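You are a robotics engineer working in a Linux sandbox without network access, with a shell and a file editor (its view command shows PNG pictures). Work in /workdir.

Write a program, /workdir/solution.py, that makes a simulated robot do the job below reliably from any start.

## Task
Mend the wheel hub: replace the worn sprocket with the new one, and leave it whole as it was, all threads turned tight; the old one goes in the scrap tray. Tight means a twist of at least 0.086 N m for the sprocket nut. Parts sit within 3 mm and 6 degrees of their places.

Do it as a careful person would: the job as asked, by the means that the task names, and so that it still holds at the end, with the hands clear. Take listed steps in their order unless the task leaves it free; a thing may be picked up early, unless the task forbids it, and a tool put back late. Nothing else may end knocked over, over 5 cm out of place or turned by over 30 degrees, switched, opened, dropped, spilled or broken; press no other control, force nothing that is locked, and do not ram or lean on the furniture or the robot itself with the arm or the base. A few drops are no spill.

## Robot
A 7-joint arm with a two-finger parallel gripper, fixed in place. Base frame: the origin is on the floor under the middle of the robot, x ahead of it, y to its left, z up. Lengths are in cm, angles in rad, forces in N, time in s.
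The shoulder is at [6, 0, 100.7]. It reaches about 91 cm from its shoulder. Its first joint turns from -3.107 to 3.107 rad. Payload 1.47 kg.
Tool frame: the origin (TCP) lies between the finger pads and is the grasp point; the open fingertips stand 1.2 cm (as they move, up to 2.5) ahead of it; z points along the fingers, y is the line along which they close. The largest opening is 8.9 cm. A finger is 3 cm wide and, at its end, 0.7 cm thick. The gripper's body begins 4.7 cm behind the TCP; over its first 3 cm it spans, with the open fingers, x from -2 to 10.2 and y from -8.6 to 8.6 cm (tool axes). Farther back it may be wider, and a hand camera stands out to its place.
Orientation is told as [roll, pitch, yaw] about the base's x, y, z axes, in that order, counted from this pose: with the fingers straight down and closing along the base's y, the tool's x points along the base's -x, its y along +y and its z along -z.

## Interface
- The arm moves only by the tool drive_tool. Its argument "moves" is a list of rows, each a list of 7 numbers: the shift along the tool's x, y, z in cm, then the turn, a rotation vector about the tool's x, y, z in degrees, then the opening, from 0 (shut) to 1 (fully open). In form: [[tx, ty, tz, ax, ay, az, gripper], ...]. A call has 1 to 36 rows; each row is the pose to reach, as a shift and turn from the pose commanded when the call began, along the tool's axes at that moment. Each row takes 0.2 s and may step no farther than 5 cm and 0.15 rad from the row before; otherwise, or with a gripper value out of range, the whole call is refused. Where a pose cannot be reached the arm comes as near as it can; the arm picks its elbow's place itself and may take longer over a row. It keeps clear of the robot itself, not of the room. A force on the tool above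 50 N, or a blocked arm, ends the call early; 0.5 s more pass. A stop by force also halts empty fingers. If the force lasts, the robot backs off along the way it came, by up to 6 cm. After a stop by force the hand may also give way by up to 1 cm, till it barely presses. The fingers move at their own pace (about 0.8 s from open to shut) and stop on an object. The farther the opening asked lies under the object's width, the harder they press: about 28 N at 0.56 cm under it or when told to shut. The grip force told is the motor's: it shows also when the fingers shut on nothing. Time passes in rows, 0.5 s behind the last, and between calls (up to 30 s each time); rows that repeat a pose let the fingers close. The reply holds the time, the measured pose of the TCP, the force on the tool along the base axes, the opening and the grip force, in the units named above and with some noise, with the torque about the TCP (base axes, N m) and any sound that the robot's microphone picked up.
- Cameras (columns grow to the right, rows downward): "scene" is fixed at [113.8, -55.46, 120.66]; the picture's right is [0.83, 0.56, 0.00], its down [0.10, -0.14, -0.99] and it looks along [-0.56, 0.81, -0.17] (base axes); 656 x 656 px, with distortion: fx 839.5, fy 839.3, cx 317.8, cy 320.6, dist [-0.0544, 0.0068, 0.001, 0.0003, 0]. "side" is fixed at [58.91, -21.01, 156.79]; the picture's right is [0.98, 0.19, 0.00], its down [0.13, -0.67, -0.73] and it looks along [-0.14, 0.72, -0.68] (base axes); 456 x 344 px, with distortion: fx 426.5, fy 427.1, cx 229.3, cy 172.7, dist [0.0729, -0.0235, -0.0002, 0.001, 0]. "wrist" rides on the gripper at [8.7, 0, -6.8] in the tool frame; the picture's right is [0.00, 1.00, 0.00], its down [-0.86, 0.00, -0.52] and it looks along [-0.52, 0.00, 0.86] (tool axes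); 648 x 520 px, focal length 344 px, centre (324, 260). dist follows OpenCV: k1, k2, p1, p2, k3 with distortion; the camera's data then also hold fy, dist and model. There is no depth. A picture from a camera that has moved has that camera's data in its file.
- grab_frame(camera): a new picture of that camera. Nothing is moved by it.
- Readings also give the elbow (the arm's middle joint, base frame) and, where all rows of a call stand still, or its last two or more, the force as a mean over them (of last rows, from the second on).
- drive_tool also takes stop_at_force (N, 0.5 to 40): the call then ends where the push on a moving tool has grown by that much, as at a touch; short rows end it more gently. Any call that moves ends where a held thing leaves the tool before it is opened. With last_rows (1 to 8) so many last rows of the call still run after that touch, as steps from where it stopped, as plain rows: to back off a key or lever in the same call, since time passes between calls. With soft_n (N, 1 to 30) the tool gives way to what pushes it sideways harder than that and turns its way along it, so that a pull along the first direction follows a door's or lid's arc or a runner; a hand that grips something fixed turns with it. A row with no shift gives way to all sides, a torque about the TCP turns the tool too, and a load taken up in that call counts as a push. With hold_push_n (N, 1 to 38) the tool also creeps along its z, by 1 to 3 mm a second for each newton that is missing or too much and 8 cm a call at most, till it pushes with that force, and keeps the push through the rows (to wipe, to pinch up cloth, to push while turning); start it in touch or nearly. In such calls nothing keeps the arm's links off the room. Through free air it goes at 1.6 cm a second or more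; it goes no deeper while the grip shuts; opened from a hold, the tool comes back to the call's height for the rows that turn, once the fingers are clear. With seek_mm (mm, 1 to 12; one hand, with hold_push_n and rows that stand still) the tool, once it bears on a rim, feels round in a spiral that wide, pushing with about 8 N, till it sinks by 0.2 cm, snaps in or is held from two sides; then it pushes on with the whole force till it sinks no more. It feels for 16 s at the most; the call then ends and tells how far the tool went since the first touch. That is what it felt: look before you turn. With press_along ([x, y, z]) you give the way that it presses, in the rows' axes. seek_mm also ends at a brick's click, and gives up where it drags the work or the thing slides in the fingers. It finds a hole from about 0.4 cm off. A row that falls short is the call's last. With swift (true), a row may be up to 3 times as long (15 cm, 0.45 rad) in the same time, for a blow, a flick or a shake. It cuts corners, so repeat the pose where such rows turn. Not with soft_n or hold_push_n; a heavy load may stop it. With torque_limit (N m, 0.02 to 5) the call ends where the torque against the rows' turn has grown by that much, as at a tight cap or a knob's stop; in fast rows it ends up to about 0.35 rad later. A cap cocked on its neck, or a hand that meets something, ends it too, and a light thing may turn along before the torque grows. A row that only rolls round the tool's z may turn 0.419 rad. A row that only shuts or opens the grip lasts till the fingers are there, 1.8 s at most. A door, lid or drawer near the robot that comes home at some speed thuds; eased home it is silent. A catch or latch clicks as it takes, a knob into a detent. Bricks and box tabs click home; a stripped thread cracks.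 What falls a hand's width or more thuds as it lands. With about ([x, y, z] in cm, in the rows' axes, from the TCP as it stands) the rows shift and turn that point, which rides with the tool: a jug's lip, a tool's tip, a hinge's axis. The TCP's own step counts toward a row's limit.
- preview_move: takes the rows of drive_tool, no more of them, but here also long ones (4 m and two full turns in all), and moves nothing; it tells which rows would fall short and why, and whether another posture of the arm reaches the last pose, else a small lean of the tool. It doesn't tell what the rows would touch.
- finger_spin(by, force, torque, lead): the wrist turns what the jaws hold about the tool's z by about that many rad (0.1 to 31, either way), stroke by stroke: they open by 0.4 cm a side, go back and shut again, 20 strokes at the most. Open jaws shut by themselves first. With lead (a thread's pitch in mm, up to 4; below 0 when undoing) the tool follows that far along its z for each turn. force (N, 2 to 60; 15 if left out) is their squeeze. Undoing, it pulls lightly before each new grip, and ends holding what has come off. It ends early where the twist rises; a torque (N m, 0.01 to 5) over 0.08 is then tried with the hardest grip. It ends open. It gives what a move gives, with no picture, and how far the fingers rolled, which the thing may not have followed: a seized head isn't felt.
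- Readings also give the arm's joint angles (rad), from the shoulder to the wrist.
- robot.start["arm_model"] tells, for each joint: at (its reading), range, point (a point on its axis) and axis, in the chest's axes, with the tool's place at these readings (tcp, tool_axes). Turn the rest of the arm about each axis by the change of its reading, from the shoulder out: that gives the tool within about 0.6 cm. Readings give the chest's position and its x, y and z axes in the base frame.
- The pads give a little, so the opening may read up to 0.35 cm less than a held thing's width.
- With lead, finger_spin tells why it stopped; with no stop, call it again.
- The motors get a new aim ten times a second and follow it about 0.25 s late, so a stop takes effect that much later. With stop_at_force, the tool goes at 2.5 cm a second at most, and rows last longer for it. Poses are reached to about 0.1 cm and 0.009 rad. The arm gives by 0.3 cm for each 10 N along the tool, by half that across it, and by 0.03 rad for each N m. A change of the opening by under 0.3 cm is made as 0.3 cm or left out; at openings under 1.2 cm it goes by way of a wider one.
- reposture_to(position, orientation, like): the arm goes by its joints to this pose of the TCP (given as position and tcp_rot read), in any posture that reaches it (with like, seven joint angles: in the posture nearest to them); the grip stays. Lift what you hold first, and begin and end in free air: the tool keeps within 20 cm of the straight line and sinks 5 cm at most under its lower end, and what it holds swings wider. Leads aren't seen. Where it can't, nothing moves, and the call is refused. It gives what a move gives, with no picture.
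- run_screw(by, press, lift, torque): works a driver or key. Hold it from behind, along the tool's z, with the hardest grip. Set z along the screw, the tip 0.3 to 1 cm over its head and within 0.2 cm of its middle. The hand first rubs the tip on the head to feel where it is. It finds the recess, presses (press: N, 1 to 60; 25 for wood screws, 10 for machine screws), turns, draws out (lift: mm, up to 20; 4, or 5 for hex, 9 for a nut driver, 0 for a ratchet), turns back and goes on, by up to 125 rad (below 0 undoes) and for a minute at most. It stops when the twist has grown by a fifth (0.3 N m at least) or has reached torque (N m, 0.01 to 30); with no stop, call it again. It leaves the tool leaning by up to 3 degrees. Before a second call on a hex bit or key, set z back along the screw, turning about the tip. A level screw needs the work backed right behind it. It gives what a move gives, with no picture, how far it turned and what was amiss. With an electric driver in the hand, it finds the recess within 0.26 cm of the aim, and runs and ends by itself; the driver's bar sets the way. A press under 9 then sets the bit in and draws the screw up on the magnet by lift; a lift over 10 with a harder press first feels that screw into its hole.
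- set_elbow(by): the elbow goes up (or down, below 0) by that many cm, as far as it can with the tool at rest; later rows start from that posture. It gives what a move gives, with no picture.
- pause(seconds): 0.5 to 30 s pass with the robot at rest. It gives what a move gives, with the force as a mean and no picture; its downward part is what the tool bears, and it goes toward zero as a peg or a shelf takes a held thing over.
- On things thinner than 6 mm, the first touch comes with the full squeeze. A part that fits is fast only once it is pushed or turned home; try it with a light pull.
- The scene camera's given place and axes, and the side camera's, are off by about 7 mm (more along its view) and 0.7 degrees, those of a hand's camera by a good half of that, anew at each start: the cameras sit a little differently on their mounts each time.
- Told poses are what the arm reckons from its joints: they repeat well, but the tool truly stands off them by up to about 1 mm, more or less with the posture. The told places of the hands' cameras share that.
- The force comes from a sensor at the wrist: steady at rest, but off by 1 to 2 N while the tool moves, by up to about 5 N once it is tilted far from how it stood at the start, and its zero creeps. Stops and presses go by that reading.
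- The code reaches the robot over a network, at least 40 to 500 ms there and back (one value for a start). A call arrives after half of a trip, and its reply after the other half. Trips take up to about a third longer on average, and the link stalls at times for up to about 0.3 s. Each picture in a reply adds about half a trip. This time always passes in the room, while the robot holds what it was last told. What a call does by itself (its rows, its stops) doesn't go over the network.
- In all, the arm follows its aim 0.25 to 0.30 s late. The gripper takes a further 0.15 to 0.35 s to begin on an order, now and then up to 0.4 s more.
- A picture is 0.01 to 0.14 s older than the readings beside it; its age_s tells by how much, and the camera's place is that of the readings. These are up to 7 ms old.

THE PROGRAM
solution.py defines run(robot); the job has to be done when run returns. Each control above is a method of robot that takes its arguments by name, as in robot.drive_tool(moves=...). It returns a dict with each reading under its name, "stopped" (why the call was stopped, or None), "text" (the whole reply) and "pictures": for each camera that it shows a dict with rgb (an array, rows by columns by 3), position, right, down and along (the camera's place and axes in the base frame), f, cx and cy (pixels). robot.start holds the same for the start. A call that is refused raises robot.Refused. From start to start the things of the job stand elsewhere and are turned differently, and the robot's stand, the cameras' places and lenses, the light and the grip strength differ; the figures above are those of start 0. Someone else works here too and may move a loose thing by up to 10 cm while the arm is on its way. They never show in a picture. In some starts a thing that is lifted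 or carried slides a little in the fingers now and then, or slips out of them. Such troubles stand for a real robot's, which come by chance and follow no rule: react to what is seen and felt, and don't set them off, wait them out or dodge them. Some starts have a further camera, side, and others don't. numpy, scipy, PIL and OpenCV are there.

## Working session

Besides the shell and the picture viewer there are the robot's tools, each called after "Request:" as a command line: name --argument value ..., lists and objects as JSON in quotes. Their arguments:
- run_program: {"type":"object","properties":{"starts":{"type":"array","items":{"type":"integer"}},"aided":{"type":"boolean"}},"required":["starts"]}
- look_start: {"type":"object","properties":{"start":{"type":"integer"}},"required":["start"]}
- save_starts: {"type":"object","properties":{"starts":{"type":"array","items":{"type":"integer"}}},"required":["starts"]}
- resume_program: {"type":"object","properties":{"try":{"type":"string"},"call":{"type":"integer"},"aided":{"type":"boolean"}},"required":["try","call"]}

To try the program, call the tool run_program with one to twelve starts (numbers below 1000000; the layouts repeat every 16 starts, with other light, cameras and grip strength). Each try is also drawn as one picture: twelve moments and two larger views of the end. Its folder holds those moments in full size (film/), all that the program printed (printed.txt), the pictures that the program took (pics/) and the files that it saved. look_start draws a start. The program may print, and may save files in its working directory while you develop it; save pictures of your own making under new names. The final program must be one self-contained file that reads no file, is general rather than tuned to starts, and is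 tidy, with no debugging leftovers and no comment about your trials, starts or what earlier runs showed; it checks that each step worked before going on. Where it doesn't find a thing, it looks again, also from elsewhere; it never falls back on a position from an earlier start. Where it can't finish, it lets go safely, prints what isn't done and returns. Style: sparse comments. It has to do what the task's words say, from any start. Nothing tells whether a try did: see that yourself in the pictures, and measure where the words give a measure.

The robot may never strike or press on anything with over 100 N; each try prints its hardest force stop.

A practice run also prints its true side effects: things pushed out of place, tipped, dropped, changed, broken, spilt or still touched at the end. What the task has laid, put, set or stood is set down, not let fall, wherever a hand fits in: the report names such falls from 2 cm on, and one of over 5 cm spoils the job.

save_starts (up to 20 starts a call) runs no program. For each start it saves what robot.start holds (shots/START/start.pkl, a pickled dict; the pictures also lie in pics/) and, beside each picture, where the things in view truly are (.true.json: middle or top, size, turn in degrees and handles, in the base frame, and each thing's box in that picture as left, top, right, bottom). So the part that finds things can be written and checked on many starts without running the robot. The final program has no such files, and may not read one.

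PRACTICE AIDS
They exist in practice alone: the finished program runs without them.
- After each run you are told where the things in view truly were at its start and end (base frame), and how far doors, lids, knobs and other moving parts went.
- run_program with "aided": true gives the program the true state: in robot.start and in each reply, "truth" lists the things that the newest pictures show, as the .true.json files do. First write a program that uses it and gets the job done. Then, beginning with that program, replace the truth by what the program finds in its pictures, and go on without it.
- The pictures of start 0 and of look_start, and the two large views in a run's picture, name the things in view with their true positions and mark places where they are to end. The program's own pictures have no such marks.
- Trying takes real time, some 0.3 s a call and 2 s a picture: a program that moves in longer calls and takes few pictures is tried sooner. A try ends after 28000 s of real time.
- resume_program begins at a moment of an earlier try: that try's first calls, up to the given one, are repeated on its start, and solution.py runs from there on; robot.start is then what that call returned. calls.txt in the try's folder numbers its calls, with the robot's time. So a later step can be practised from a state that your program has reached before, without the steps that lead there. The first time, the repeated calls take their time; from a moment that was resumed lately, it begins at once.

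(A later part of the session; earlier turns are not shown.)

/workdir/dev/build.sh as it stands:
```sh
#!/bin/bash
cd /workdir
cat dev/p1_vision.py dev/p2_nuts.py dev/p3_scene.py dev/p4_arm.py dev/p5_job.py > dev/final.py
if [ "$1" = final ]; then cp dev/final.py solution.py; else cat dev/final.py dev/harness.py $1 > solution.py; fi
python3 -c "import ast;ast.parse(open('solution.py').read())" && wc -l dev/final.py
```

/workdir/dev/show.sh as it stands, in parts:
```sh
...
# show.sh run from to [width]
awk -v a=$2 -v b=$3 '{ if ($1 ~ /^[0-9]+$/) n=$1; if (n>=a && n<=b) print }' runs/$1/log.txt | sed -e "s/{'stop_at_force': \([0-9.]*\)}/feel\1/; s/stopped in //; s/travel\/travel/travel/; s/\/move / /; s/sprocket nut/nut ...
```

Request:
run_program --starts '[400,401,402,403,404,405,406,407,408,409,410,411]'

```text
start 400: the program ran to its end; ended at 1786 s after 325 calls; force stops 0; side effects: none; picture: runs/031_start400/film.png
truly, at the start (base frame, cm): new sprocket middle [52.7, 54.1, 81.5], turned 0.0 degrees; sprocket nut middle [62.4, 29.4, 90.3], turned -45.0 degrees; sprocket nut middle [58.3, 33.5, 90.3], turned -45.0 degrees; sprocket nut middle [54.2, 29.4, 90.3], turned -45.0 degrees; sprocket nut middle [58.3, 25.3, 90.3], turned -45.0 degrees; worn sprocket middle [58.3, 29.4, 89.5], turned -45.0 degrees; scrap tray top [38.5, 40.0, 80.4], turned -45.0 degrees; scrap tray middle [38.5, 40.0, 81.5], turned -45.0 degrees
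truly, at the end (base frame, cm): new sprocket middle [58.4, 29.4, 89.5], turned -45.0 degrees; sprocket nut middle [62.4, 29.4, 90.3], turned -133.0 degrees; sprocket nut middle [58.3, 33.5, 90.3], turned -128.0 degrees; sprocket nut middle [54.2, 29.4, 90.3], turned -130.0 degrees; sprocket nut middle [58.3, 25.3, 90.3], turned -134.0 degrees; worn sprocket middle [38.6, 40.1, 80.7], turned -44.0 degrees; scrap tray top [38.5, 40.0, 80.4], turned -45.0 degrees; scrap tray middle [38.5, 40.0, 81.5], turned -45.0 degrees; sprocket rest middle [52.6, 54.1, 80.6], turned -45.0 degrees; wheel hub leaflet middle [76.4, 62.8, 93.3], turned -43.0 degrees
The new sprocket is on, its nuts are tight, and the worn one lies in the scrap tray.

start 401: the program ran to its end; ended at 2123 s after 526 calls; force stops 0; side effects: none; picture: runs/031_start401/film.png
truly, at the start (base frame, cm): new sprocket middle [60.5, 1.2, 81.5], turned -43.0 degrees; sprocket nut middle [49.9, -23.4, 90.3], turned -90.0 degrees; sprocket nut middle [49.9, -17.6, 90.3], turned -90.0 degrees; sprocket nut middle [44.1, -17.6, 90.3], turned -90.0 degrees; sprocket nut middle [44.1, -23.4, 90.3], turned -90.0 degrees; worn sprocket middle [47.0, -20.5, 89.5], turned -90.0 degrees; scrap tray top [40.5, 1.0, 80.4], turned -90.0 degrees
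truly, at the end (base frame, cm): new sprocket middle [47.0, -20.5, 89.5], turned 0.0 degrees; sprocket nut middle [49.9, -23.4, 90.3], turned -127.0 degrees; sprocket nut middle [49.9, -17.6, 90.3], turned 120.0 degrees; sprocket nut middle [44.1, -17.6, 90.3], turned -4.0 degrees; sprocket nut middle [44.1, -23.4, 90.3], turned -129.0 degrees; worn sprocket middle [40.5, 1.1, 80.7], turned -90.0 degrees; scrap tray top [40.5, 1.0, 80.4], turned -90.0 degrees; scrap tray middle [40.5, 1.0, 81.5], turned -90.0 degrees; sprocket rest middle [60.5, 1.3, 80.6], turned -88.0 degrees; wheel hub leaflet middle [85.0, -11.2, 93.3], turned -90.0 degrees
A nut has slipped out of the fingers.
A nut has slipped out of the fingers.
A nut has slipped out of the fingers.
A nut has slipped out of the fingers.
The new sprocket is on, its nuts are tight, and the worn one lies in the scrap tray.

start 402: the program ran to its end; ended at 1731 s after 306 calls; force stops 0; side effects: none; picture: runs/031_start402/film.png
truly, at the start (base frame, cm): new sprocket middle [60.5, 11.0, 81.5], turned -45.0 degrees; sprocket nut middle [49.9, -13.4, 90.3], turned -90.0 degrees; sprocket nut middle [49.9, -7.6, 90.3], turned -90.0 degrees; sprocket nut middle [44.1, -7.6, 90.3], turned -90.0 degrees; sprocket nut middle [44.1, -13.4, 90.3], turned -90.0 degrees; worn sprocket middle [47.0, -10.5, 89.5], turned -90.0 degrees; scrap tray top [40.5, 11.0, 80.4], turned -90.0 degrees; scrap tray middle [40.5, 11.0, 81.5], turned -90.0 degrees; sprocket rest middle [60.5, 11.0, 80.6], turned -90.0 degrees
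truly, at the end (base frame, cm): new sprocket middle [47.0, -10.5, 89.5], turned -90.0 degrees; sprocket nut middle [49.9, -13.4, 90.3], turned -179.0 degrees; sprocket nut middle [49.9, -7.6, 90.3], turned -169.0 degrees; sprocket nut middle [44.1, -7.6, 90.3], turned -171.0 degrees; sprocket nut middle [44.1, -13.4, 90.3], turned -179.0 degrees; worn sprocket middle [40.6, 11.0, 80.7], turned -90.0 degrees; scrap tray top [40.5, 11.0, 80.4], turned -90.0 degrees; scrap tray middle [40.5, 11.0, 81.5], turned -90.0 degrees; sprocket rest middle [60.5, 11.0, 80.6], turned -90.0 degrees; wheel hub leaflet middle [83.4, -1.3, 93.3], turned -93.0 degrees
The new sprocket is on, its nuts are tight, and the worn one lies in the scrap tray.

start 403: the program ran to its end; ended at 2004 s after 419 calls; force stops 0; side effects: none; picture: runs/031_start403/film.png
truly, at the start (base frame, cm): new sprocket middle [56.2, 43.5, 81.5], turned 0.0 degrees; sprocket nut middle [66.0, 18.8, 90.3], turned -45.0 degrees; sprocket nut middle [61.9, 22.9, 90.3], turned -45.0 degrees; sprocket nut middle [57.8, 18.8, 90.3], turned -45.0 degrees; sprocket nut middle [61.9, 14.7, 90.3], turned -45.0 degrees; worn sprocket middle [61.9, 18.8, 89.5], turned -45.0 degrees; scrap tray top [42.1, 29.4, 80.4], turned -45.0 degrees; scrap tray middle [42.1, 29.4, 81.5], turned -45.0 degrees
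truly, at the end (base frame, cm): new sprocket middle [61.9, 18.8, 89.5], turned 45.0 degrees; sprocket nut middle [66.0, 18.8, 90.3], turned -83.0 degrees; sprocket nut middle [61.9, 22.9, 90.3], turned -139.0 degrees; sprocket nut middle [57.8, 18.8, 90.3], turned -81.0 degrees; sprocket nut middle [61.9, 14.7, 90.3], turned -85.0 degrees; worn sprocket middle [42.2, 29.5, 80.7], turned -45.0 degrees; scrap tray top [42.1, 29.4, 80.4], turned -45.0 degrees; scrap tray middle [42.1, 29.4, 81.5], turned -45.0 degrees; sprocket rest middle [56.0, 43.5, 80.6], turned -45.0 degrees; wheel hub leaflet middle [83.7, 48.9, 93.3], turned -38.0 degrees
A nut has slipped out of the fingers.
A nut has slipped out of the fingers.
The new sprocket is on, its nuts are tight, and the worn one lies in the scrap tray.

start 404: the program ran to its end; ended at 1899 s after 333 calls; force stops 0; side effects: none; picture: runs/031_start404/film.png
truly, at the start (base frame, cm): new sprocket middle [49.1, 57.6, 81.5], turned 0.0 degrees; sprocket nut middle [58.9, 32.9, 90.3], turned -45.0 degrees; sprocket nut middle [54.8, 37.0, 90.3], turned -45.0 degrees; sprocket nut middle [50.7, 32.9, 90.3], turned -45.0 degrees; sprocket nut middle [54.8, 28.8, 90.3], turned -45.0 degrees; worn sprocket middle [54.8, 32.9, 89.5], turned -45.0 degrees; scrap tray top [35.0, 43.5, 80.4], turned -45.0 degrees
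truly, at the end (base frame, cm): new sprocket middle [54.8, 32.9, 89.5], turned -45.0 degrees; sprocket nut middle [58.9, 32.9, 90.3], turned -125.0 degrees; sprocket nut middle [54.8, 37.0, 90.3], turned -120.0 degrees; sprocket nut middle [50.7, 32.9, 90.3], turned -120.0 degrees; sprocket nut middle [54.8, 28.8, 90.3], turned -126.0 degrees; worn sprocket middle [35.1, 43.4, 80.7], turned -45.0 degrees; scrap tray top [35.0, 43.5, 80.4], turned -45.0 degrees; scrap tray middle [35.0, 43.5, 81.5], turned -45.0 degrees; sprocket rest middle [49.1, 57.7, 80.6], turned -45.0 degrees; wheel hub leaflet middle [73.6, 68.6, 93.3], turned -47.0 degrees
A nut has slipped out of the fingers.
The new sprocket is on, its nuts are tight, and the worn one lies in the scrap tray.

start 405: the program ran to its end; ended at 1885 s after 350 calls; force stops 0; side effects: none; picture: runs/031_start405/film.png
truly, at the start (base frame, cm): new sprocket middle [42.1, 50.6, 81.5], turned 0.0 degrees; sprocket nut middle [51.8, 25.8, 90.3], turned -45.0 degrees; sprocket nut middle [47.7, 29.9, 90.3], turned -45.0 degrees; sprocket nut middle [43.6, 25.8, 90.3], turned -45.0 degrees; sprocket nut middle [47.7, 21.7, 90.3], turned -45.0 degrees; worn sprocket middle [47.7, 25.8, 89.5], turned -45.0 degrees; scrap tray top [27.9, 36.4, 80.4], turned -45.0 degrees; scrap tray middle [27.9, 36.4, 81.5], turned -45.0 degrees; sprocket rest middle [42.1, 50.6, 80.6], turned -45.0 degrees
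truly, at the end (base frame, cm): new sprocket middle [47.7, 25.8, 89.5], turned -45.0 degrees; sprocket nut middle [51.8, 25.8, 90.3], turned -131.0 degrees; sprocket nut middle [47.7, 29.9, 90.3], turned -122.0 degrees; sprocket nut middle [43.6, 25.8, 90.3], turned -125.0 degrees; sprocket nut middle [47.7, 21.7, 90.3], turned -131.0 degrees; worn sprocket middle [28.0, 36.4, 80.7], turned -45.0 degrees; scrap tray top [27.9, 36.4, 80.4], turned -45.0 degrees; scrap tray middle [27.9, 36.4, 81.5], turned -45.0 degrees; sprocket rest middle [42.2, 50.4, 80.6], turned -45.0 degrees; wheel hub leaflet middle [69.0, 57.9, 93.3], turned -54.0 degrees
The new sprocket is on, its nuts are tight, and the worn one lies in the scrap tray.

start 406: the program ran to its end; ended at 1848 s after 327 calls; force stops 0; side effects: none; picture: runs/031_start406/film.png
truly, at the start (base frame, cm): new sprocket middle [49.1, 50.6, 81.5], turned 0.0 degrees; sprocket nut middle [58.9, 25.8, 90.3], turned -45.0 degrees; sprocket nut middle [54.8, 29.9, 90.3], turned -45.0 degrees; sprocket nut middle [50.7, 25.8, 90.3], turned -45.0 degrees; sprocket nut middle [54.8, 21.7, 90.3], turned -45.0 degrees; worn sprocket middle [54.8, 25.8, 89.5], turned -45.0 degrees; scrap tray top [35.0, 36.4, 80.4], turned -45.0 degrees
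truly, at the end (base frame, cm): new sprocket middle [54.8, 25.8, 89.5], turned -45.0 degrees; sprocket nut middle [58.9, 25.8, 90.3], turned -133.0 degrees; sprocket nut middle [54.8, 29.9, 90.3], turned -126.0 degrees; sprocket nut middle [50.7, 25.8, 90.3], turned -129.0 degrees; sprocket nut middle [54.8, 21.7, 90.3], turned -135.0 degrees; worn sprocket middle [35.1, 36.6, 80.7], turned -44.0 degrees; scrap tray top [35.0, 36.4, 80.4], turned -45.0 degrees; scrap tray middle [35.0, 36.4, 81.5], turned -45.0 degrees; sprocket rest middle [49.2, 50.5, 80.6], turned -45.0 degrees; wheel hub leaflet middle [75.5, 57.2, 93.3], turned -39.0 degrees
The new sprocket is on, its nuts are tight, and the worn one lies in the scrap tray.

start 407: the program ran to its end; ended at 1827 s after 330 calls; force stops 0; side effects: none; picture: runs/031_start407/film.png
truly, at the start (base frame, cm): new sprocket middle [49.1, 50.6, 81.5], turned 0.0 degrees; sprocket nut middle [58.9, 25.8, 90.3], turned -45.0 degrees; sprocket nut middle [54.8, 29.9, 90.3], turned -45.0 degrees; sprocket nut middle [50.7, 25.8, 90.3], turned -45.0 degrees; sprocket nut middle [54.8, 21.7, 90.3], turned -45.0 degrees; worn sprocket middle [54.8, 25.8, 89.5], turned -45.0 degrees; scrap tray top [35.0, 36.4, 80.4], turned -45.0 degrees
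truly, at the end (base frame, cm): new sprocket middle [54.8, 25.9, 89.5], turned -45.0 degrees; sprocket nut middle [58.9, 25.8, 90.3], turned -132.0 degrees; sprocket nut middle [54.8, 29.9, 90.3], turned -126.0 degrees; sprocket nut middle [50.7, 25.8, 90.3], turned -132.0 degrees; sprocket nut middle [54.8, 21.7, 90.3], turned -74.0 degrees; worn sprocket middle [35.1, 36.7, 80.7], turned -45.0 degrees; scrap tray top [35.0, 36.4, 80.4], turned -45.0 degrees; scrap tray middle [35.0, 36.4, 81.5], turned -45.0 degrees; sprocket rest middle [49.1, 50.4, 80.6], turned -45.0 degrees; wheel hub leaflet middle [77.6, 56.9, 93.3], turned -52.0 degrees
The new sprocket is on, its nuts are tight, and the worn one lies in the scrap tray.

start 408: the program ran to its end; ended at 1875 s after 353 calls; force stops 0; side effects: none; picture: runs/031_start408/film.png
truly, at the start (base frame, cm): new sprocket middle [56.2, 50.6, 81.5], turned 0.0 degrees; sprocket nut middle [66.0, 25.8, 90.3], turned -45.0 degrees; sprocket nut middle [61.9, 29.9, 90.3], turned -45.0 degrees; sprocket nut middle [57.8, 25.8, 90.3], turned -45.0 degrees; sprocket nut middle [61.9, 21.7, 90.3], turned -45.0 degrees; worn sprocket middle [61.9, 25.8, 89.5], turned -45.0 degrees; scrap tray top [42.1, 36.4, 80.4], turned -45.0 degrees
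truly, at the end (base frame, cm): new sprocket middle [61.8, 25.8, 89.5], turned -45.0 degrees; sprocket nut middle [66.0, 25.8, 90.3], turned -136.0 degrees; sprocket nut middle [61.9, 29.9, 90.3], turned -132.0 degrees; sprocket nut middle [57.8, 25.8, 90.3], turned -134.0 degrees; sprocket nut middle [61.9, 21.7, 90.3], turned -138.0 degrees; worn sprocket middle [42.2, 36.3, 80.7], turned -45.0 degrees; scrap tray top [42.1, 36.4, 80.4], turned -45.0 degrees; scrap tray middle [42.1, 36.4, 81.5], turned -45.0 degrees; sprocket rest middle [56.2, 50.6, 80.6], turned -45.0 degrees; wheel hub leaflet middle [83.2, 57.4, 93.3], turned -44.0 degrees
A nut has slipped out of the fingers.
The new sprocket is on, its nuts are tight, and the worn one lies in the scrap tray.

start 409: the program ran to its end; ended at 2005 s after 406 calls; force stops 0; side effects: none; picture: runs/031_start409/film.png
truly, at the start (base frame, cm): new sprocket middle [60.5, 11.0, 81.5], turned -45.0 degrees; sprocket nut middle [49.9, -13.4, 90.3], turned -90.0 degrees; sprocket nut middle [49.9, -7.6, 90.3], turned -90.0 degrees; sprocket nut middle [44.1, -7.6, 90.3], turned -90.0 degrees; sprocket nut middle [44.1, -13.4, 90.3], turned -90.0 degrees; worn sprocket middle [47.0, -10.5, 89.5], turned -90.0 degrees; scrap tray top [40.5, 11.0, 80.4], turned -90.0 degrees; scrap tray middle [40.5, 11.0, 81.5], turned -90.0 degrees; sprocket rest middle [60.5, 11.0, 80.6], turned -90.0 degrees
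truly, at the end (base frame, cm): new sprocket middle [47.0, -10.5, 89.5], turned -90.0 degrees; sprocket nut middle [49.9, -13.4, 90.3], turned 123.0 degrees; sprocket nut middle [49.9, -7.6, 90.3], turned -168.0 degrees; sprocket nut middle [44.1, -7.6, 90.3], turned -172.0 degrees; sprocket nut middle [44.1, -13.4, 90.3], turned -177.0 degrees; worn sprocket middle [40.6, 11.0, 80.7], turned -90.0 degrees; scrap tray top [40.5, 11.0, 80.4], turned -90.0 degrees; scrap tray middle [40.5, 11.0, 81.5], turned -90.0 degrees; sprocket rest middle [60.4, 10.9, 80.6], turned -90.0 degrees; wheel hub leaflet middle [84.8, -9.0, 93.3], turned -80.0 degrees
The new sprocket is on, its nuts are tight, and the worn one lies in the scrap tray.

start 410: the program ran to its end; ended at 2012 s after 387 calls; force stops 0; side effects: none; picture: runs/031_start410/film.png
truly, at the start (base frame, cm): new sprocket middle [45.6, 54.1, 81.5], turned 0.0 degrees; sprocket nut middle [55.4, 29.4, 90.3], turned -45.0 degrees; sprocket nut middle [51.3, 33.5, 90.3], turned -45.0 degrees; sprocket nut middle [47.2, 29.4, 90.3], turned -45.0 degrees; sprocket nut middle [51.3, 25.3, 90.3], turned -45.0 degrees; worn sprocket middle [51.3, 29.4, 89.5], turned -45.0 degrees; scrap tray top [31.5, 40.0, 80.4], turned -45.0 degrees; scrap tray middle [31.5, 40.0, 81.5], turned -45.0 degrees; sprocket rest middle [45.6, 54.1, 80.6], turned -45.0 degrees
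truly, at the end (base frame, cm): new sprocket middle [51.3, 29.4, 89.5], turned -45.0 degrees; sprocket nut middle [55.4, 29.4, 90.3], turned -128.0 degrees; sprocket nut middle [51.3, 33.5, 90.3], turned -120.0 degrees; sprocket nut middle [47.2, 29.4, 90.3], turned 179.0 degrees; sprocket nut middle [51.3, 25.3, 90.3], turned -129.0 degrees; worn sprocket middle [31.4, 40.0, 80.7], turned -45.0 degrees; scrap tray top [31.5, 40.0, 80.4], turned -45.0 degrees; scrap tray middle [31.5, 40.0, 81.5], turned -45.0 degrees; sprocket rest middle [45.5, 54.1, 80.6], turned -45.0 degrees; wheel hub leaflet middle [69.8, 64.7, 93.3], turned -51.0 degrees
A nut has slipped out of the fingers.
The new sprocket is on, its nuts are tight, and the worn one lies in the scrap tray.

start 411: the program ran to its end; ended at 2038 s after 432 calls; force stops 0; side effects: none; picture: runs/031_start411/film.png
truly, at the start (base frame, cm): new sprocket middle [42.1, 50.6, 81.5], turned 0.0 degrees; sprocket nut middle [51.8, 25.8, 90.3], turned -45.0 degrees; sprocket nut middle [47.7, 29.9, 90.3], turned -45.0 degrees; sprocket nut middle [43.6, 25.8, 90.3], turned -45.0 degrees; sprocket nut middle [47.7, 21.7, 90.3], turned -45.0 degrees; worn sprocket middle [47.7, 25.8, 89.5], turned -45.0 degrees; scrap tray top [27.9, 36.4, 80.4], turned -45.0 degrees; scrap tray middle [27.9, 36.4, 81.5], turned -45.0 degrees; sprocket rest middle [42.1, 50.6, 80.6], turned -45.0 degrees
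truly, at the end (base frame, cm): new sprocket middle [47.8, 25.9, 89.5], turned -45.0 degrees; sprocket nut middle [51.8, 25.8, 90.3], turned -129.0 degrees; sprocket nut middle [47.7, 29.9, 90.3], turned -122.0 degrees; sprocket nut middle [43.6, 25.8, 90.3], turned -4.0 degrees; sprocket nut middle [47.7, 21.7, 90.3], turned -130.0 degrees; worn sprocket middle [28.0, 36.7, 80.7], turned -44.0 degrees; scrap tray top [27.9, 36.4, 80.4], turned -45.0 degrees; scrap tray middle [27.9, 36.4, 81.5], turned -45.0 degrees; sprocket rest middle [42.0, 50.4, 80.6], turned -45.0 degrees; wheel hub leaflet middle [71.5, 54.8, 93.3], turned -42.0 degrees
A nut has slipped out of the fingers.
A nut has slipped out of the fingers.
The new sprocket is on, its nuts are tight, and the worn one lies in the scrap tray.
```

```bash
cd /workdir; for s in 401 403 404 408 409 410 411; do echo "--- $s"; grep -h "!!\|== \(find_nut\|start_nut.*False\|run_down.*False\|grip_nut.*None\|straddle.*False\)\|left the" runs/031_start$s/log.txt | sed -e "s/Pose(//g; s/== //; s/^ *//; s/  */ /g; s/find_nut (\([0-9]\), .*->/find \1 ->/; s/Slipped('a part has slipped out of the fingers')/SLIP/; s/ r=\[[^]]*\]//; s/ F=\[[^]]*\]//; s/Tz=[^ ]* //; s/ j7=.*STOP/ STOP/" | cut -c1-150; done
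```

```text
--- 401
83 travel/travel/reach/move t=643.6 p=[37.52, -35.3, 85.69] w=0.0 STOP stopped in row 4: the held thing left the tool
!! park_nut (1,) SLIP
find 1 -> [ 37.914 -30.219 81.017], yaw 42.6, tilt 103.1)
142 travel/travel/reach/move t=734.0 p=[37.6, -35.29, 85.39] w=0.0 STOP stopped in row 5: the held thing left the tool
!! park_nut (1,) SLIP
find 1 -> [ 31.143 -41.278 80.542], yaw 49.5, tilt 0.0)
start_nut (0, [-0.01 0.01 2.313]) -> False
322 travel/travel/reach/move t=1180.8 p=[48.56, -18.83, 95.34] w=0.0 STOP stopped in row 12: the held thing left the tool
!! start_nut (0,) SLIP
find 0 -> [ 43.542 -22.442 90.522], yaw 119.0, tilt 103.1)
440 travel/travel/rise/move t=1662.3 p=[37.59, -35.44, 92.9] w=0.0 STOP stopped in row 4: the held thing left the tool
!! start_nut (1,) SLIP
--- 403
51 park_nut/lower/shift/move t=261.2 p=[61.33, 1.25, 84.44] w=0.0 STOP stopped in row 4: the held thing left the tool
!! park_nut (0,) SLIP
209 travel/travel/reach/move t=1039.9 p=[61.54, 9.94, 95.31] w=0.0 STOP stopped in row 5: the held thing left the tool
!! start_nut (0,) SLIP
find 0 -> [56.322 2.111 80.572], yaw -179.0, tilt 180.0)
find 0 -> [60.388 0.558 80.757], yaw -123.0, tilt 103.1)
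--- 404
90 travel/travel/reach/move t=674.3 p=[59.4, 16.21, 95.37] w=0.0 STOP stopped in row 11: the held thing left the tool
!! park_nut (1,) SLIP
--- 408
102 travel/travel/reach/move t=856.1 p=[74.75, 13.87, 95.38] w=0.0 STOP stopped in row 11: the held thing left the tool
!! park_nut (3,) SLIP
start_nut (1, [-0.009 0.004 2.324]) -> False
--- 409
find 3 -> [ 49.634 -36.533 80.459], yaw 26.0, tilt 0.0)
--- 410
start_nut (1, [-0.033 0.016 2.231]) -> False
275 travel/travel/rise/move t=1419.6 p=[55.82, 12.55, 95.15] w=0.0 STOP stopped in row 5: the held thing left the tool
!! start_nut (1,) SLIP
find 1 -> [52.08 12.198 80.479], yaw 35.0, tilt 0.0)
--- 411
85 travel/travel/reach/move t=653.9 p=[52.49, 9.0, 85.46] w=0.0 STOP stopped in row 5: the held thing left the tool
!! park_nut (1,) SLIP
find 1 -> [53.44 9.216 80.671], yaw 116.6, tilt 103.1)
start_nut (0, [-0.016 0.028 2.244]) -> False
348 travel/travel/rise/move t=1564.5 p=[52.37, 9.02, 95.28] w=0.0 STOP stopped in row 5: the held thing left the tool
!! start_nut (1,) SLIP
```

```bash
cd /workdir && dev/build.sh final && cp dev/final.py dev/final_032.py && grep -n "open(\|log(\|pickle\|truth\|print(" solution.py | grep -v "np.log\|log1p"; grep -n "#" solution.py
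```

```text
1339 dev/final.py
1035:                print("A nut has slipped out of the fingers.")
1281:                print(f"The {name} sprocket has slipped out of the fingers.")
1333:        print("The new sprocket is on, its nuts are tight, and the worn one lies in the scrap tray.")
1335:        print(f"Stopped: {why}. Not done: {'; '.join(name for name, _ in job.steps)}.")
1339:        print(f"The hand can't be withdrawn: {why}")
10:# Part sizes in cm. A sprocket's frame lies in the middle of its top face, its windows on the axes.
21:# The hand: shut fingertips stand FINGERTIP ahead of the TCP, which is NUT_GRASP above a held nut's middle.
691:    # Finding things
827:    # Loose nuts. self.nuts holds where each nut's middle was last known to be.
1061:    # Nuts on their studs
1166:    # Sprockets
```

Request:
run_program --starts '[412,413,414,415,416,417,418,419,420,421,422,423]'

```text
start 412: the program ran to its end; ended at 1824 s after 330 calls; force stops 0; side effects: none; picture: runs/032_start412/film.png
truly, at the start (base frame, cm): new sprocket middle [52.7, 54.1, 81.5], turned 0.0 degrees; sprocket nut middle [62.4, 29.4, 90.3], turned -45.0 degrees; sprocket nut middle [58.3, 33.5, 90.3], turned -45.0 degrees; sprocket nut middle [54.2, 29.4, 90.3], turned -45.0 degrees; sprocket nut middle [58.3, 25.3, 90.3], turned -45.0 degrees; worn sprocket middle [58.3, 29.4, 89.5], turned -45.0 degrees; scrap tray top [38.5, 40.0, 80.4], turned -45.0 degrees
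truly, at the end (base frame, cm): new sprocket middle [58.4, 29.4, 89.5], turned -45.0 degrees; sprocket nut middle [62.4, 29.4, 90.3], turned -133.0 degrees; sprocket nut middle [58.3, 33.5, 90.3], turned -127.0 degrees; sprocket nut middle [54.2, 29.4, 90.3], turned -130.0 degrees; sprocket nut middle [58.3, 25.3, 90.3], turned -134.0 degrees; worn sprocket middle [38.7, 40.1, 80.7], turned -45.0 degrees; scrap tray top [38.5, 40.0, 80.4], turned -45.0 degrees; scrap tray middle [38.5, 40.0, 81.5], turned -45.0 degrees; sprocket rest middle [52.7, 54.1, 80.6], turned -45.0 degrees; wheel hub leaflet middle [80.9, 61.3, 93.3], turned -46.0 degrees
The new sprocket is on, its nuts are tight, and the worn one lies in the scrap tray.

start 413: the program ran to its end; ended at 1854 s after 342 calls; force stops 0; side effects: none; picture: runs/032_start413/film.png
truly, at the start (base frame, cm): new sprocket middle [56.2, 50.6, 81.5], turned 0.0 degrees; sprocket nut middle [66.0, 25.8, 90.3], turned -45.0 degrees; sprocket nut middle [61.9, 29.9, 90.3], turned -45.0 degrees; sprocket nut middle [57.8, 25.8, 90.3], turned -45.0 degrees; sprocket nut middle [61.9, 21.7, 90.3], turned -45.0 degrees; worn sprocket middle [61.9, 25.8, 89.5], turned -45.0 degrees; scrap tray top [42.1, 36.4, 80.4], turned -45.0 degrees
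truly, at the end (base frame, cm): new sprocket middle [61.9, 25.9, 89.5], turned -45.0 degrees; sprocket nut middle [66.0, 25.8, 90.3], turned -76.0 degrees; sprocket nut middle [61.9, 29.9, 90.3], turned -130.0 degrees; sprocket nut middle [57.8, 25.8, 90.3], turned -132.0 degrees; sprocket nut middle [61.9, 21.7, 90.3], turned -76.0 degrees; worn sprocket middle [42.2, 36.6, 80.7], turned -45.0 degrees; scrap tray top [42.1, 36.4, 80.4], turned -45.0 degrees; scrap tray middle [42.1, 36.4, 81.5], turned -45.0 degrees; sprocket rest middle [56.2, 50.6, 80.6], turned -45.0 degrees; wheel hub leaflet middle [79.8, 59.9, 93.3], turned -49.0 degrees
The new sprocket is on, its nuts are tight, and the worn one lies in the scrap tray.

start 414: the program ran to its end; ended at 1803 s after 315 calls; force stops 0; side effects: none; picture: runs/032_start414/film.png
truly, at the start (base frame, cm): new sprocket middle [60.5, 6.0, 81.5], turned -45.0 degrees; sprocket nut middle [49.9, -18.4, 90.3], turned -90.0 degrees; sprocket nut middle [49.9, -12.6, 90.3], turned -90.0 degrees; sprocket nut middle [44.1, -12.6, 90.3], turned -90.0 degrees; sprocket nut middle [44.1, -18.4, 90.3], turned -90.0 degrees; worn sprocket middle [47.0, -15.5, 89.5], turned -90.0 degrees; scrap tray top [40.5, 6.0, 80.4], turned -90.0 degrees; scrap tray middle [40.5, 6.0, 81.5], turned -90.0 degrees; sprocket rest middle [60.5, 6.0, 80.6], turned -90.0 degrees
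truly, at the end (base frame, cm): new sprocket middle [47.0, -15.5, 89.5], turned -90.0 degrees; sprocket nut middle [49.9, -18.4, 90.3], turned -122.0 degrees; sprocket nut middle [49.9, -12.6, 90.3], turned -175.0 degrees; sprocket nut middle [44.1, -12.6, 90.3], turned -179.0 degrees; sprocket nut middle [44.1, -18.4, 90.3], turned -125.0 degrees; worn sprocket middle [40.6, 5.9, 80.7], turned -90.0 degrees; scrap tray top [40.5, 6.0, 80.4], turned -90.0 degrees; scrap tray middle [40.5, 6.0, 81.5], turned -90.0 degrees; sprocket rest middle [60.4, 6.0, 80.6], turned -90.0 degrees; wheel hub leaflet middle [83.3, -8.7, 93.3], turned -95.0 degrees
The new sprocket is on, its nuts are tight, and the worn one lies in the scrap tray.

start 415: the program ran to its end; ended at 1890 s after 323 calls; force stops 0; side effects: none; picture: runs/032_start415/film.png
truly, at the start (base frame, cm): new sprocket middle [4.0, 60.5, 81.5], turned 45.0 degrees; sprocket nut middle [28.4, 49.9, 90.3], turned 0.0 degrees; sprocket nut middle [22.6, 49.9, 90.3], turned 0.0 degrees; sprocket nut middle [22.6, 44.1, 90.3], turned 0.0 degrees; sprocket nut middle [28.4, 44.1, 90.3], turned 0.0 degrees; worn sprocket middle [25.5, 47.0, 89.5], turned 0.0 degrees; scrap tray top [4.0, 40.5, 80.4], turned 0.0 degrees; scrap tray middle [4.0, 40.5, 81.5], turned 0.0 degrees
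truly, at the end (base frame, cm): new sprocket middle [25.5, 47.0, 89.5], turned 0.0 degrees; sprocket nut middle [28.4, 49.9, 90.3], turned -36.0 degrees; sprocket nut middle [22.6, 49.9, 90.3], turned -90.0 degrees; sprocket nut middle [22.6, 44.1, 90.3], turned -88.0 degrees; sprocket nut middle [28.4, 44.1, 90.3], turned -38.0 degrees; worn sprocket middle [4.0, 40.5, 80.7], turned 0.0 degrees; scrap tray top [4.0, 40.5, 80.4], turned 0.0 degrees; scrap tray middle [4.0, 40.5, 81.5], turned 0.0 degrees; sprocket rest middle [4.0, 60.4, 80.6], turned 0.0 degrees; wheel hub leaflet middle [28.4, 82.5, 93.3], turned -4.0 degrees
The new sprocket is on, its nuts are tight, and the worn one lies in the scrap tray.

start 416: the program ran to its end; ended at 1848 s after 347 calls; force stops 0; side effects: none; picture: runs/032_start416/film.png
truly, at the start (base frame, cm): new sprocket middle [52.7, 54.1, 81.5], turned 0.0 degrees; sprocket nut middle [62.4, 29.3, 90.3], turned -45.0 degrees; sprocket nut middle [58.3, 33.4, 90.3], turned -45.0 degrees; sprocket nut middle [54.2, 29.3, 90.3], turned -45.0 degrees; sprocket nut middle [58.3, 25.2, 90.3], turned -45.0 degrees; worn sprocket middle [58.3, 29.3, 89.5], turned -45.0 degrees; scrap tray top [38.5, 40.0, 80.4], turned -45.0 degrees; scrap tray middle [38.5, 40.0, 81.5], turned -45.0 degrees
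truly, at the end (base frame, cm): new sprocket middle [58.4, 29.3, 89.5], turned -45.0 degrees; sprocket nut middle [62.4, 29.3, 90.3], turned -134.0 degrees; sprocket nut middle [58.3, 33.4, 90.3], turned -128.0 degrees; sprocket nut middle [54.2, 29.3, 90.3], turned -130.0 degrees; sprocket nut middle [58.3, 25.2, 90.3], turned -135.0 degrees; worn sprocket middle [38.6, 39.8, 80.7], turned -45.0 degrees; scrap tray top [38.5, 40.0, 80.4], turned -45.0 degrees; scrap tray middle [38.5, 40.0, 81.5], turned -45.0 degrees; sprocket rest middle [52.7, 54.2, 80.6], turned -45.0 degrees; wheel hub leaflet middle [76.4, 62.8, 93.3], turned -43.0 degrees
The new sprocket is on, its nuts are tight, and the worn one lies in the scrap tray.

start 417: the program ran to its end; ended at 1864 s after 343 calls; force stops 0; side effects: none; picture: runs/032_start417/film.png
truly, at the start (base frame, cm): new sprocket middle [60.5, 1.2, 81.5], turned -43.0 degrees; sprocket nut middle [49.9, -23.4, 90.3], turned -90.0 degrees; sprocket nut middle [49.9, -17.6, 90.3], turned -90.0 degrees; sprocket nut middle [44.1, -17.6, 90.3], turned -90.0 degrees; sprocket nut middle [44.1, -23.4, 90.3], turned -90.0 degrees; worn sprocket middle [47.0, -20.5, 89.5], turned -90.0 degrees; scrap tray top [40.5, 1.0, 80.4], turned -90.0 degrees; scrap tray middle [40.5, 1.0, 81.5], turned -90.0 degrees; sprocket rest middle [60.5, 1.2, 80.6], turned -88.0 degrees
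truly, at the end (base frame, cm): new sprocket middle [47.0, -20.5, 89.5], turned 0.0 degrees; sprocket nut middle [49.9, -23.4, 90.3], turned -128.0 degrees; sprocket nut middle [49.9, -17.6, 90.3], turned -121.0 degrees; sprocket nut middle [44.1, -17.6, 90.3], turned -124.0 degrees; sprocket nut middle [44.1, -23.4, 90.3], turned -130.0 degrees; worn sprocket middle [40.5, 1.0, 80.7], turned -90.0 degrees; scrap tray top [40.5, 1.0, 80.4], turned -90.0 degrees; scrap tray middle [40.5, 1.0, 81.5], turned -90.0 degrees; sprocket rest middle [60.4, 1.3, 80.6], turned -88.0 degrees; wheel hub leaflet middle [85.0, -11.2, 93.3], turned -90.0 degrees
The new sprocket is on, its nuts are tight, and the worn one lies in the scrap tray.

start 418: the program ran to its end; ended at 1806 s after 338 calls; force stops 0; side effects: none; picture: runs/032_start418/film.png
truly, at the start (base frame, cm): new sprocket middle [60.5, 11.0, 81.5], turned -45.0 degrees; sprocket nut middle [49.9, -13.4, 90.3], turned -90.0 degrees; sprocket nut middle [49.9, -7.6, 90.3], turned -90.0 degrees; sprocket nut middle [44.1, -7.6, 90.3], turned -90.0 degrees; sprocket nut middle [44.1, -13.4, 90.3], turned -90.0 degrees; worn sprocket middle [47.0, -10.5, 89.5], turned -90.0 degrees; scrap tray top [40.5, 11.0, 80.4], turned -90.0 degrees; scrap tray middle [40.5, 11.0, 81.5], turned -90.0 degrees
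truly, at the end (base frame, cm): new sprocket middle [47.0, -10.5, 89.5], turned -90.0 degrees; sprocket nut middle [49.9, -13.4, 90.3], turned -175.0 degrees; sprocket nut middle [49.9, -7.6, 90.3], turned -170.0 degrees; sprocket nut middle [44.1, -7.6, 90.3], turned -171.0 degrees; sprocket nut middle [44.1, -13.4, 90.3], turned -178.0 degrees; worn sprocket middle [40.5, 11.0, 80.7], turned -90.0 degrees; scrap tray top [40.5, 11.0, 80.4], turned -90.0 degrees; scrap tray middle [40.5, 11.0, 81.5], turned -90.0 degrees; sprocket rest middle [60.5, 11.0, 80.6], turned -90.0 degrees; wheel hub leaflet middle [83.4, -1.3, 93.3], turned -93.0 degrees
The new sprocket is on, its nuts are tight, and the worn one lies in the scrap tray.

start 419: the program ran to its end; ended at 1886 s after 327 calls; force stops 0; side effects: none; picture: runs/032_start419/film.png
truly, at the start (base frame, cm): new sprocket middle [56.2, 43.5, 81.5], turned 0.0 degrees; sprocket nut middle [66.0, 18.8, 90.3], turned -45.0 degrees; sprocket nut middle [61.9, 22.9, 90.3], turned -45.0 degrees; sprocket nut middle [57.8, 18.8, 90.3], turned -45.0 degrees; sprocket nut middle [61.9, 14.7, 90.3], turned -45.0 degrees; worn sprocket middle [61.9, 18.8, 89.5], turned -45.0 degrees; scrap tray top [42.1, 29.4, 80.4], turned -45.0 degrees; scrap tray middle [42.1, 29.4, 81.5], turned -45.0 degrees
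truly, at the end (base frame, cm): new sprocket middle [61.9, 18.8, 89.5], turned 45.0 degrees; sprocket nut middle [66.0, 18.8, 90.3], turned -83.0 degrees; sprocket nut middle [61.9, 22.9, 90.3], turned -77.0 degrees; sprocket nut middle [57.8, 18.8, 90.3], turned -82.0 degrees; sprocket nut middle [61.9, 14.7, 90.3], turned -86.0 degrees; worn sprocket middle [42.2, 29.5, 80.7], turned -45.0 degrees; scrap tray top [42.1, 29.4, 80.4], turned -45.0 degrees; scrap tray middle [42.1, 29.4, 81.5], turned -45.0 degrees; sprocket rest middle [56.2, 43.5, 80.6], turned -45.0 degrees; wheel hub leaflet middle [83.7, 48.9, 93.3], turned -38.0 degrees
The new sprocket is on, its nuts are tight, and the worn one lies in the scrap tray.

start 420: the program ran to its end; ended at 1884 s after 333 calls; force stops 0; side effects: none; picture: runs/032_start420/film.png
truly, at the start (base frame, cm): new sprocket middle [49.1, 57.6, 81.5], turned 0.0 degrees; sprocket nut middle [58.9, 32.9, 90.3], turned -45.0 degrees; sprocket nut middle [54.8, 37.0, 90.3], turned -45.0 degrees; sprocket nut middle [50.7, 32.9, 90.3], turned -45.0 degrees; sprocket nut middle [54.8, 28.8, 90.3], turned -45.0 degrees; worn sprocket middle [54.8, 32.9, 89.5], turned -45.0 degrees; scrap tray top [35.0, 43.5, 80.4], turned -45.0 degrees
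truly, at the end (base frame, cm): new sprocket middle [54.8, 32.9, 89.5], turned -45.0 degrees; sprocket nut middle [58.9, 32.9, 90.3], turned -126.0 degrees; sprocket nut middle [54.8, 37.0, 90.3], turned -123.0 degrees; sprocket nut middle [50.7, 32.9, 90.3], turned -122.0 degrees; sprocket nut middle [54.8, 28.8, 90.3], turned -125.0 degrees; worn sprocket middle [35.1, 43.7, 80.7], turned -45.0 degrees; scrap tray top [35.0, 43.5, 80.4], turned -45.0 degrees; scrap tray middle [35.0, 43.5, 81.5], turned -45.0 degrees; sprocket rest middle [49.2, 57.6, 80.6], turned -45.0 degrees; wheel hub leaflet middle [73.5, 68.6, 93.3], turned -47.0 degrees
The new sprocket is on, its nuts are tight, and the worn one lies in the scrap tray.

start 421: the program ran to its end; ended at 1778 s after 317 calls; force stops 0; side effects: none; picture: runs/032_start421/film.png
truly, at the start (base frame, cm): new sprocket middle [42.1, 50.6, 81.5], turned 0.0 degrees; sprocket nut middle [51.8, 25.8, 90.3], turned -45.0 degrees; sprocket nut middle [47.7, 29.9, 90.3], turned -45.0 degrees; sprocket nut middle [43.6, 25.8, 90.3], turned -45.0 degrees; sprocket nut middle [47.7, 21.7, 90.3], turned -45.0 degrees; worn sprocket middle [47.7, 25.8, 89.5], turned -45.0 degrees; scrap tray top [27.9, 36.4, 80.4], turned -45.0 degrees
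truly, at the end (base frame, cm): new sprocket middle [47.7, 25.9, 89.5], turned -45.0 degrees; sprocket nut middle [51.8, 25.8, 90.3], turned -129.0 degrees; sprocket nut middle [47.7, 29.9, 90.3], turned -122.0 degrees; sprocket nut middle [43.6, 25.8, 90.3], turned -124.0 degrees; sprocket nut middle [47.7, 21.7, 90.3], turned -131.0 degrees; worn sprocket middle [28.0, 36.7, 80.7], turned -45.0 degrees; scrap tray top [27.9, 36.4, 80.4], turned -45.0 degrees; scrap tray middle [27.9, 36.4, 81.5], turned -45.0 degrees; sprocket rest middle [42.0, 50.5, 80.6], turned -45.0 degrees; wheel hub leaflet middle [69.0, 57.9, 93.3], turned -54.0 degrees
The new sprocket is on, its nuts are tight, and the worn one lies in the scrap tray.

start 422: the program ran to its end; ended at 1799 s after 317 calls; force stops 0; side effects: none; picture: runs/032_start422/film.png
truly, at the start (base frame, cm): new sprocket middle [49.1, 50.6, 81.5], turned 0.0 degrees; sprocket nut middle [58.9, 25.8, 90.3], turned -45.0 degrees; sprocket nut middle [54.8, 29.9, 90.3], turned -45.0 degrees; sprocket nut middle [50.7, 25.8, 90.3], turned -45.0 degrees; sprocket nut middle [54.8, 21.7, 90.3], turned -45.0 degrees; worn sprocket middle [54.8, 25.8, 89.5], turned -45.0 degrees; scrap tray top [35.0, 36.4, 80.4], turned -45.0 degrees; scrap tray middle [35.0, 36.4, 81.5], turned -45.0 degrees
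truly, at the end (base frame, cm): new sprocket middle [54.8, 25.9, 89.5], turned -45.0 degrees; sprocket nut middle [58.9, 25.8, 90.3], turned -135.0 degrees; sprocket nut middle [54.8, 29.9, 90.3], turned -129.0 degrees; sprocket nut middle [50.7, 25.8, 90.3], turned -130.0 degrees; sprocket nut middle [54.8, 21.7, 90.3], turned -77.0 degrees; worn sprocket middle [35.1, 36.4, 80.7], turned -45.0 degrees; scrap tray top [35.0, 36.4, 80.4], turned -45.0 degrees; scrap tray middle [35.0, 36.4, 81.5], turned -45.0 degrees; sprocket rest middle [49.1, 50.5, 80.6], turned -45.0 degrees; wheel hub leaflet middle [75.5, 57.2, 93.3], turned -39.0 degrees
The new sprocket is on, its nuts are tight, and the worn one lies in the scrap tray.

start 423: the program ran to its end; ended at 1854 s after 328 calls; force stops 0; side effects: none; picture: runs/032_start423/film.png
truly, at the start (base frame, cm): new sprocket middle [49.1, 50.6, 81.5], turned 0.0 degrees; sprocket nut middle [58.9, 25.8, 90.3], turned -45.0 degrees; sprocket nut middle [54.8, 29.9, 90.3], turned -45.0 degrees; sprocket nut middle [50.7, 25.8, 90.3], turned -45.0 degrees; sprocket nut middle [54.8, 21.7, 90.3], turned -45.0 degrees; worn sprocket middle [54.8, 25.8, 89.5], turned -45.0 degrees; scrap tray top [35.0, 36.4, 80.4], turned -45.0 degrees
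truly, at the end (base frame, cm): new sprocket middle [54.8, 25.8, 89.5], turned -45.0 degrees; sprocket nut middle [58.9, 25.8, 90.3], turned -134.0 degrees; sprocket nut middle [54.8, 29.9, 90.3], turned -129.0 degrees; sprocket nut middle [50.7, 25.8, 90.3], turned -132.0 degrees; sprocket nut middle [54.8, 21.7, 90.3], turned -136.0 degrees; worn sprocket middle [35.1, 36.6, 80.7], turned -45.0 degrees; scrap tray top [35.0, 36.4, 80.4], turned -45.0 degrees; scrap tray middle [35.0, 36.4, 81.5], turned -45.0 degrees; sprocket rest middle [49.2, 50.4, 80.6], turned -45.0 degrees; wheel hub leaflet middle [77.6, 56.9, 93.3], turned -52.0 degrees
The new sprocket is on, its nuts are tight, and the worn one lies in the scrap tray.
```

View /workdir/runs/032_start419/film.png

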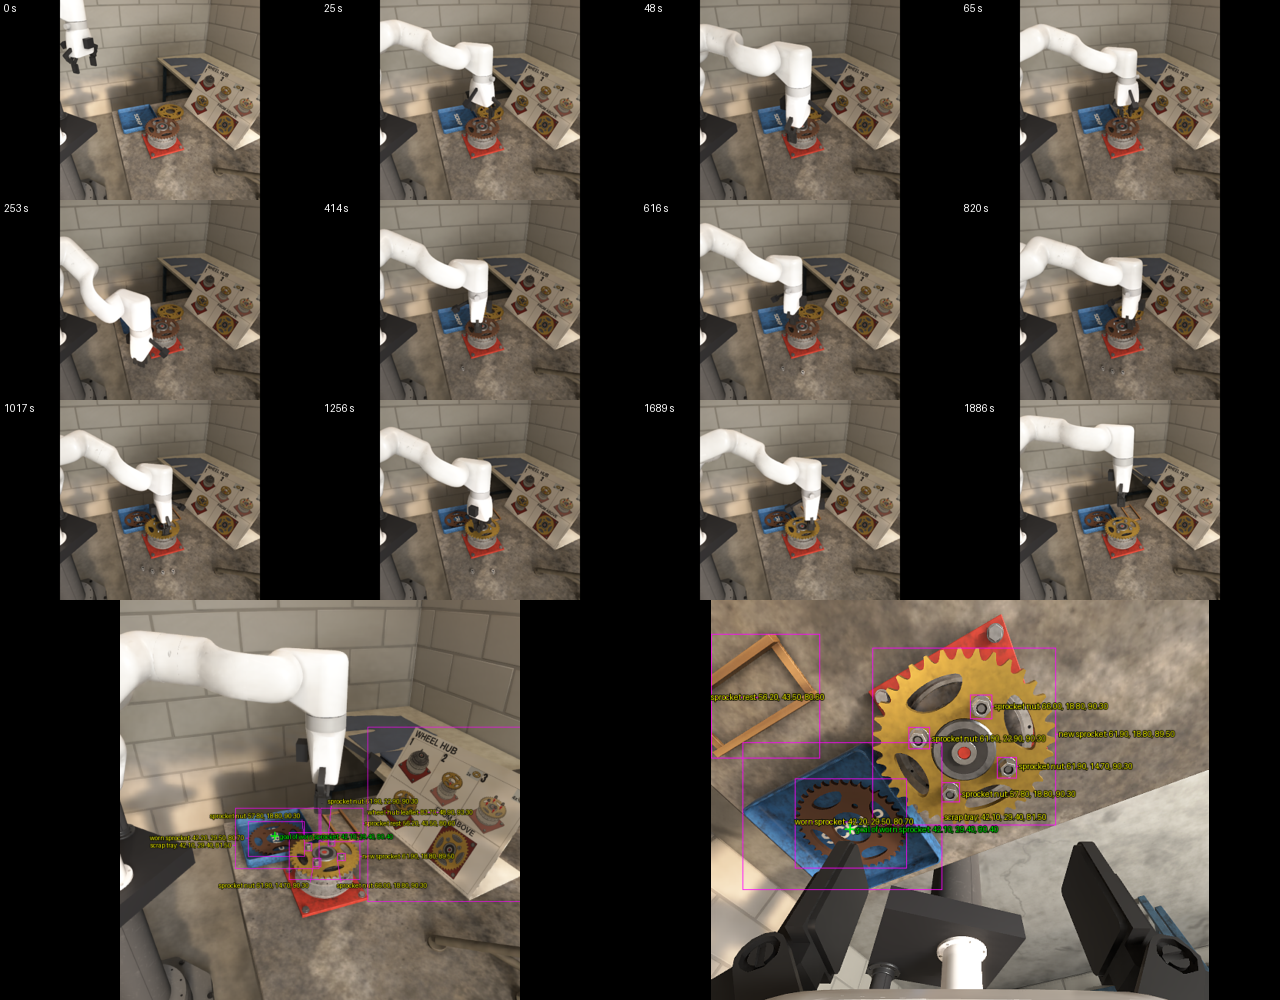

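```bash
cd /workdir && cmp solution.py runs/032_start419/solution.py && cmp solution.py dev/final.py && echo same; cat runs/032_start*/printed.txt | sort | uniq -c; grep -h "tighten_nuts.*spin" runs/031_start*/log.txt | sed 's/.*STOP//' | cut -c1-90 | sed 's/[0-9.]\+/N/g' | sort | uniq -c
```

```text
same
     12 The new sprocket is on, its nuts are tight, and the worn one lies in the scrap tray.
      1  N tighten_nuts/spin t=N p=[N, N, N] r=[-N, -N, N] F=[N, 
     48  the twist at the wrist rose to the torque asked for
```

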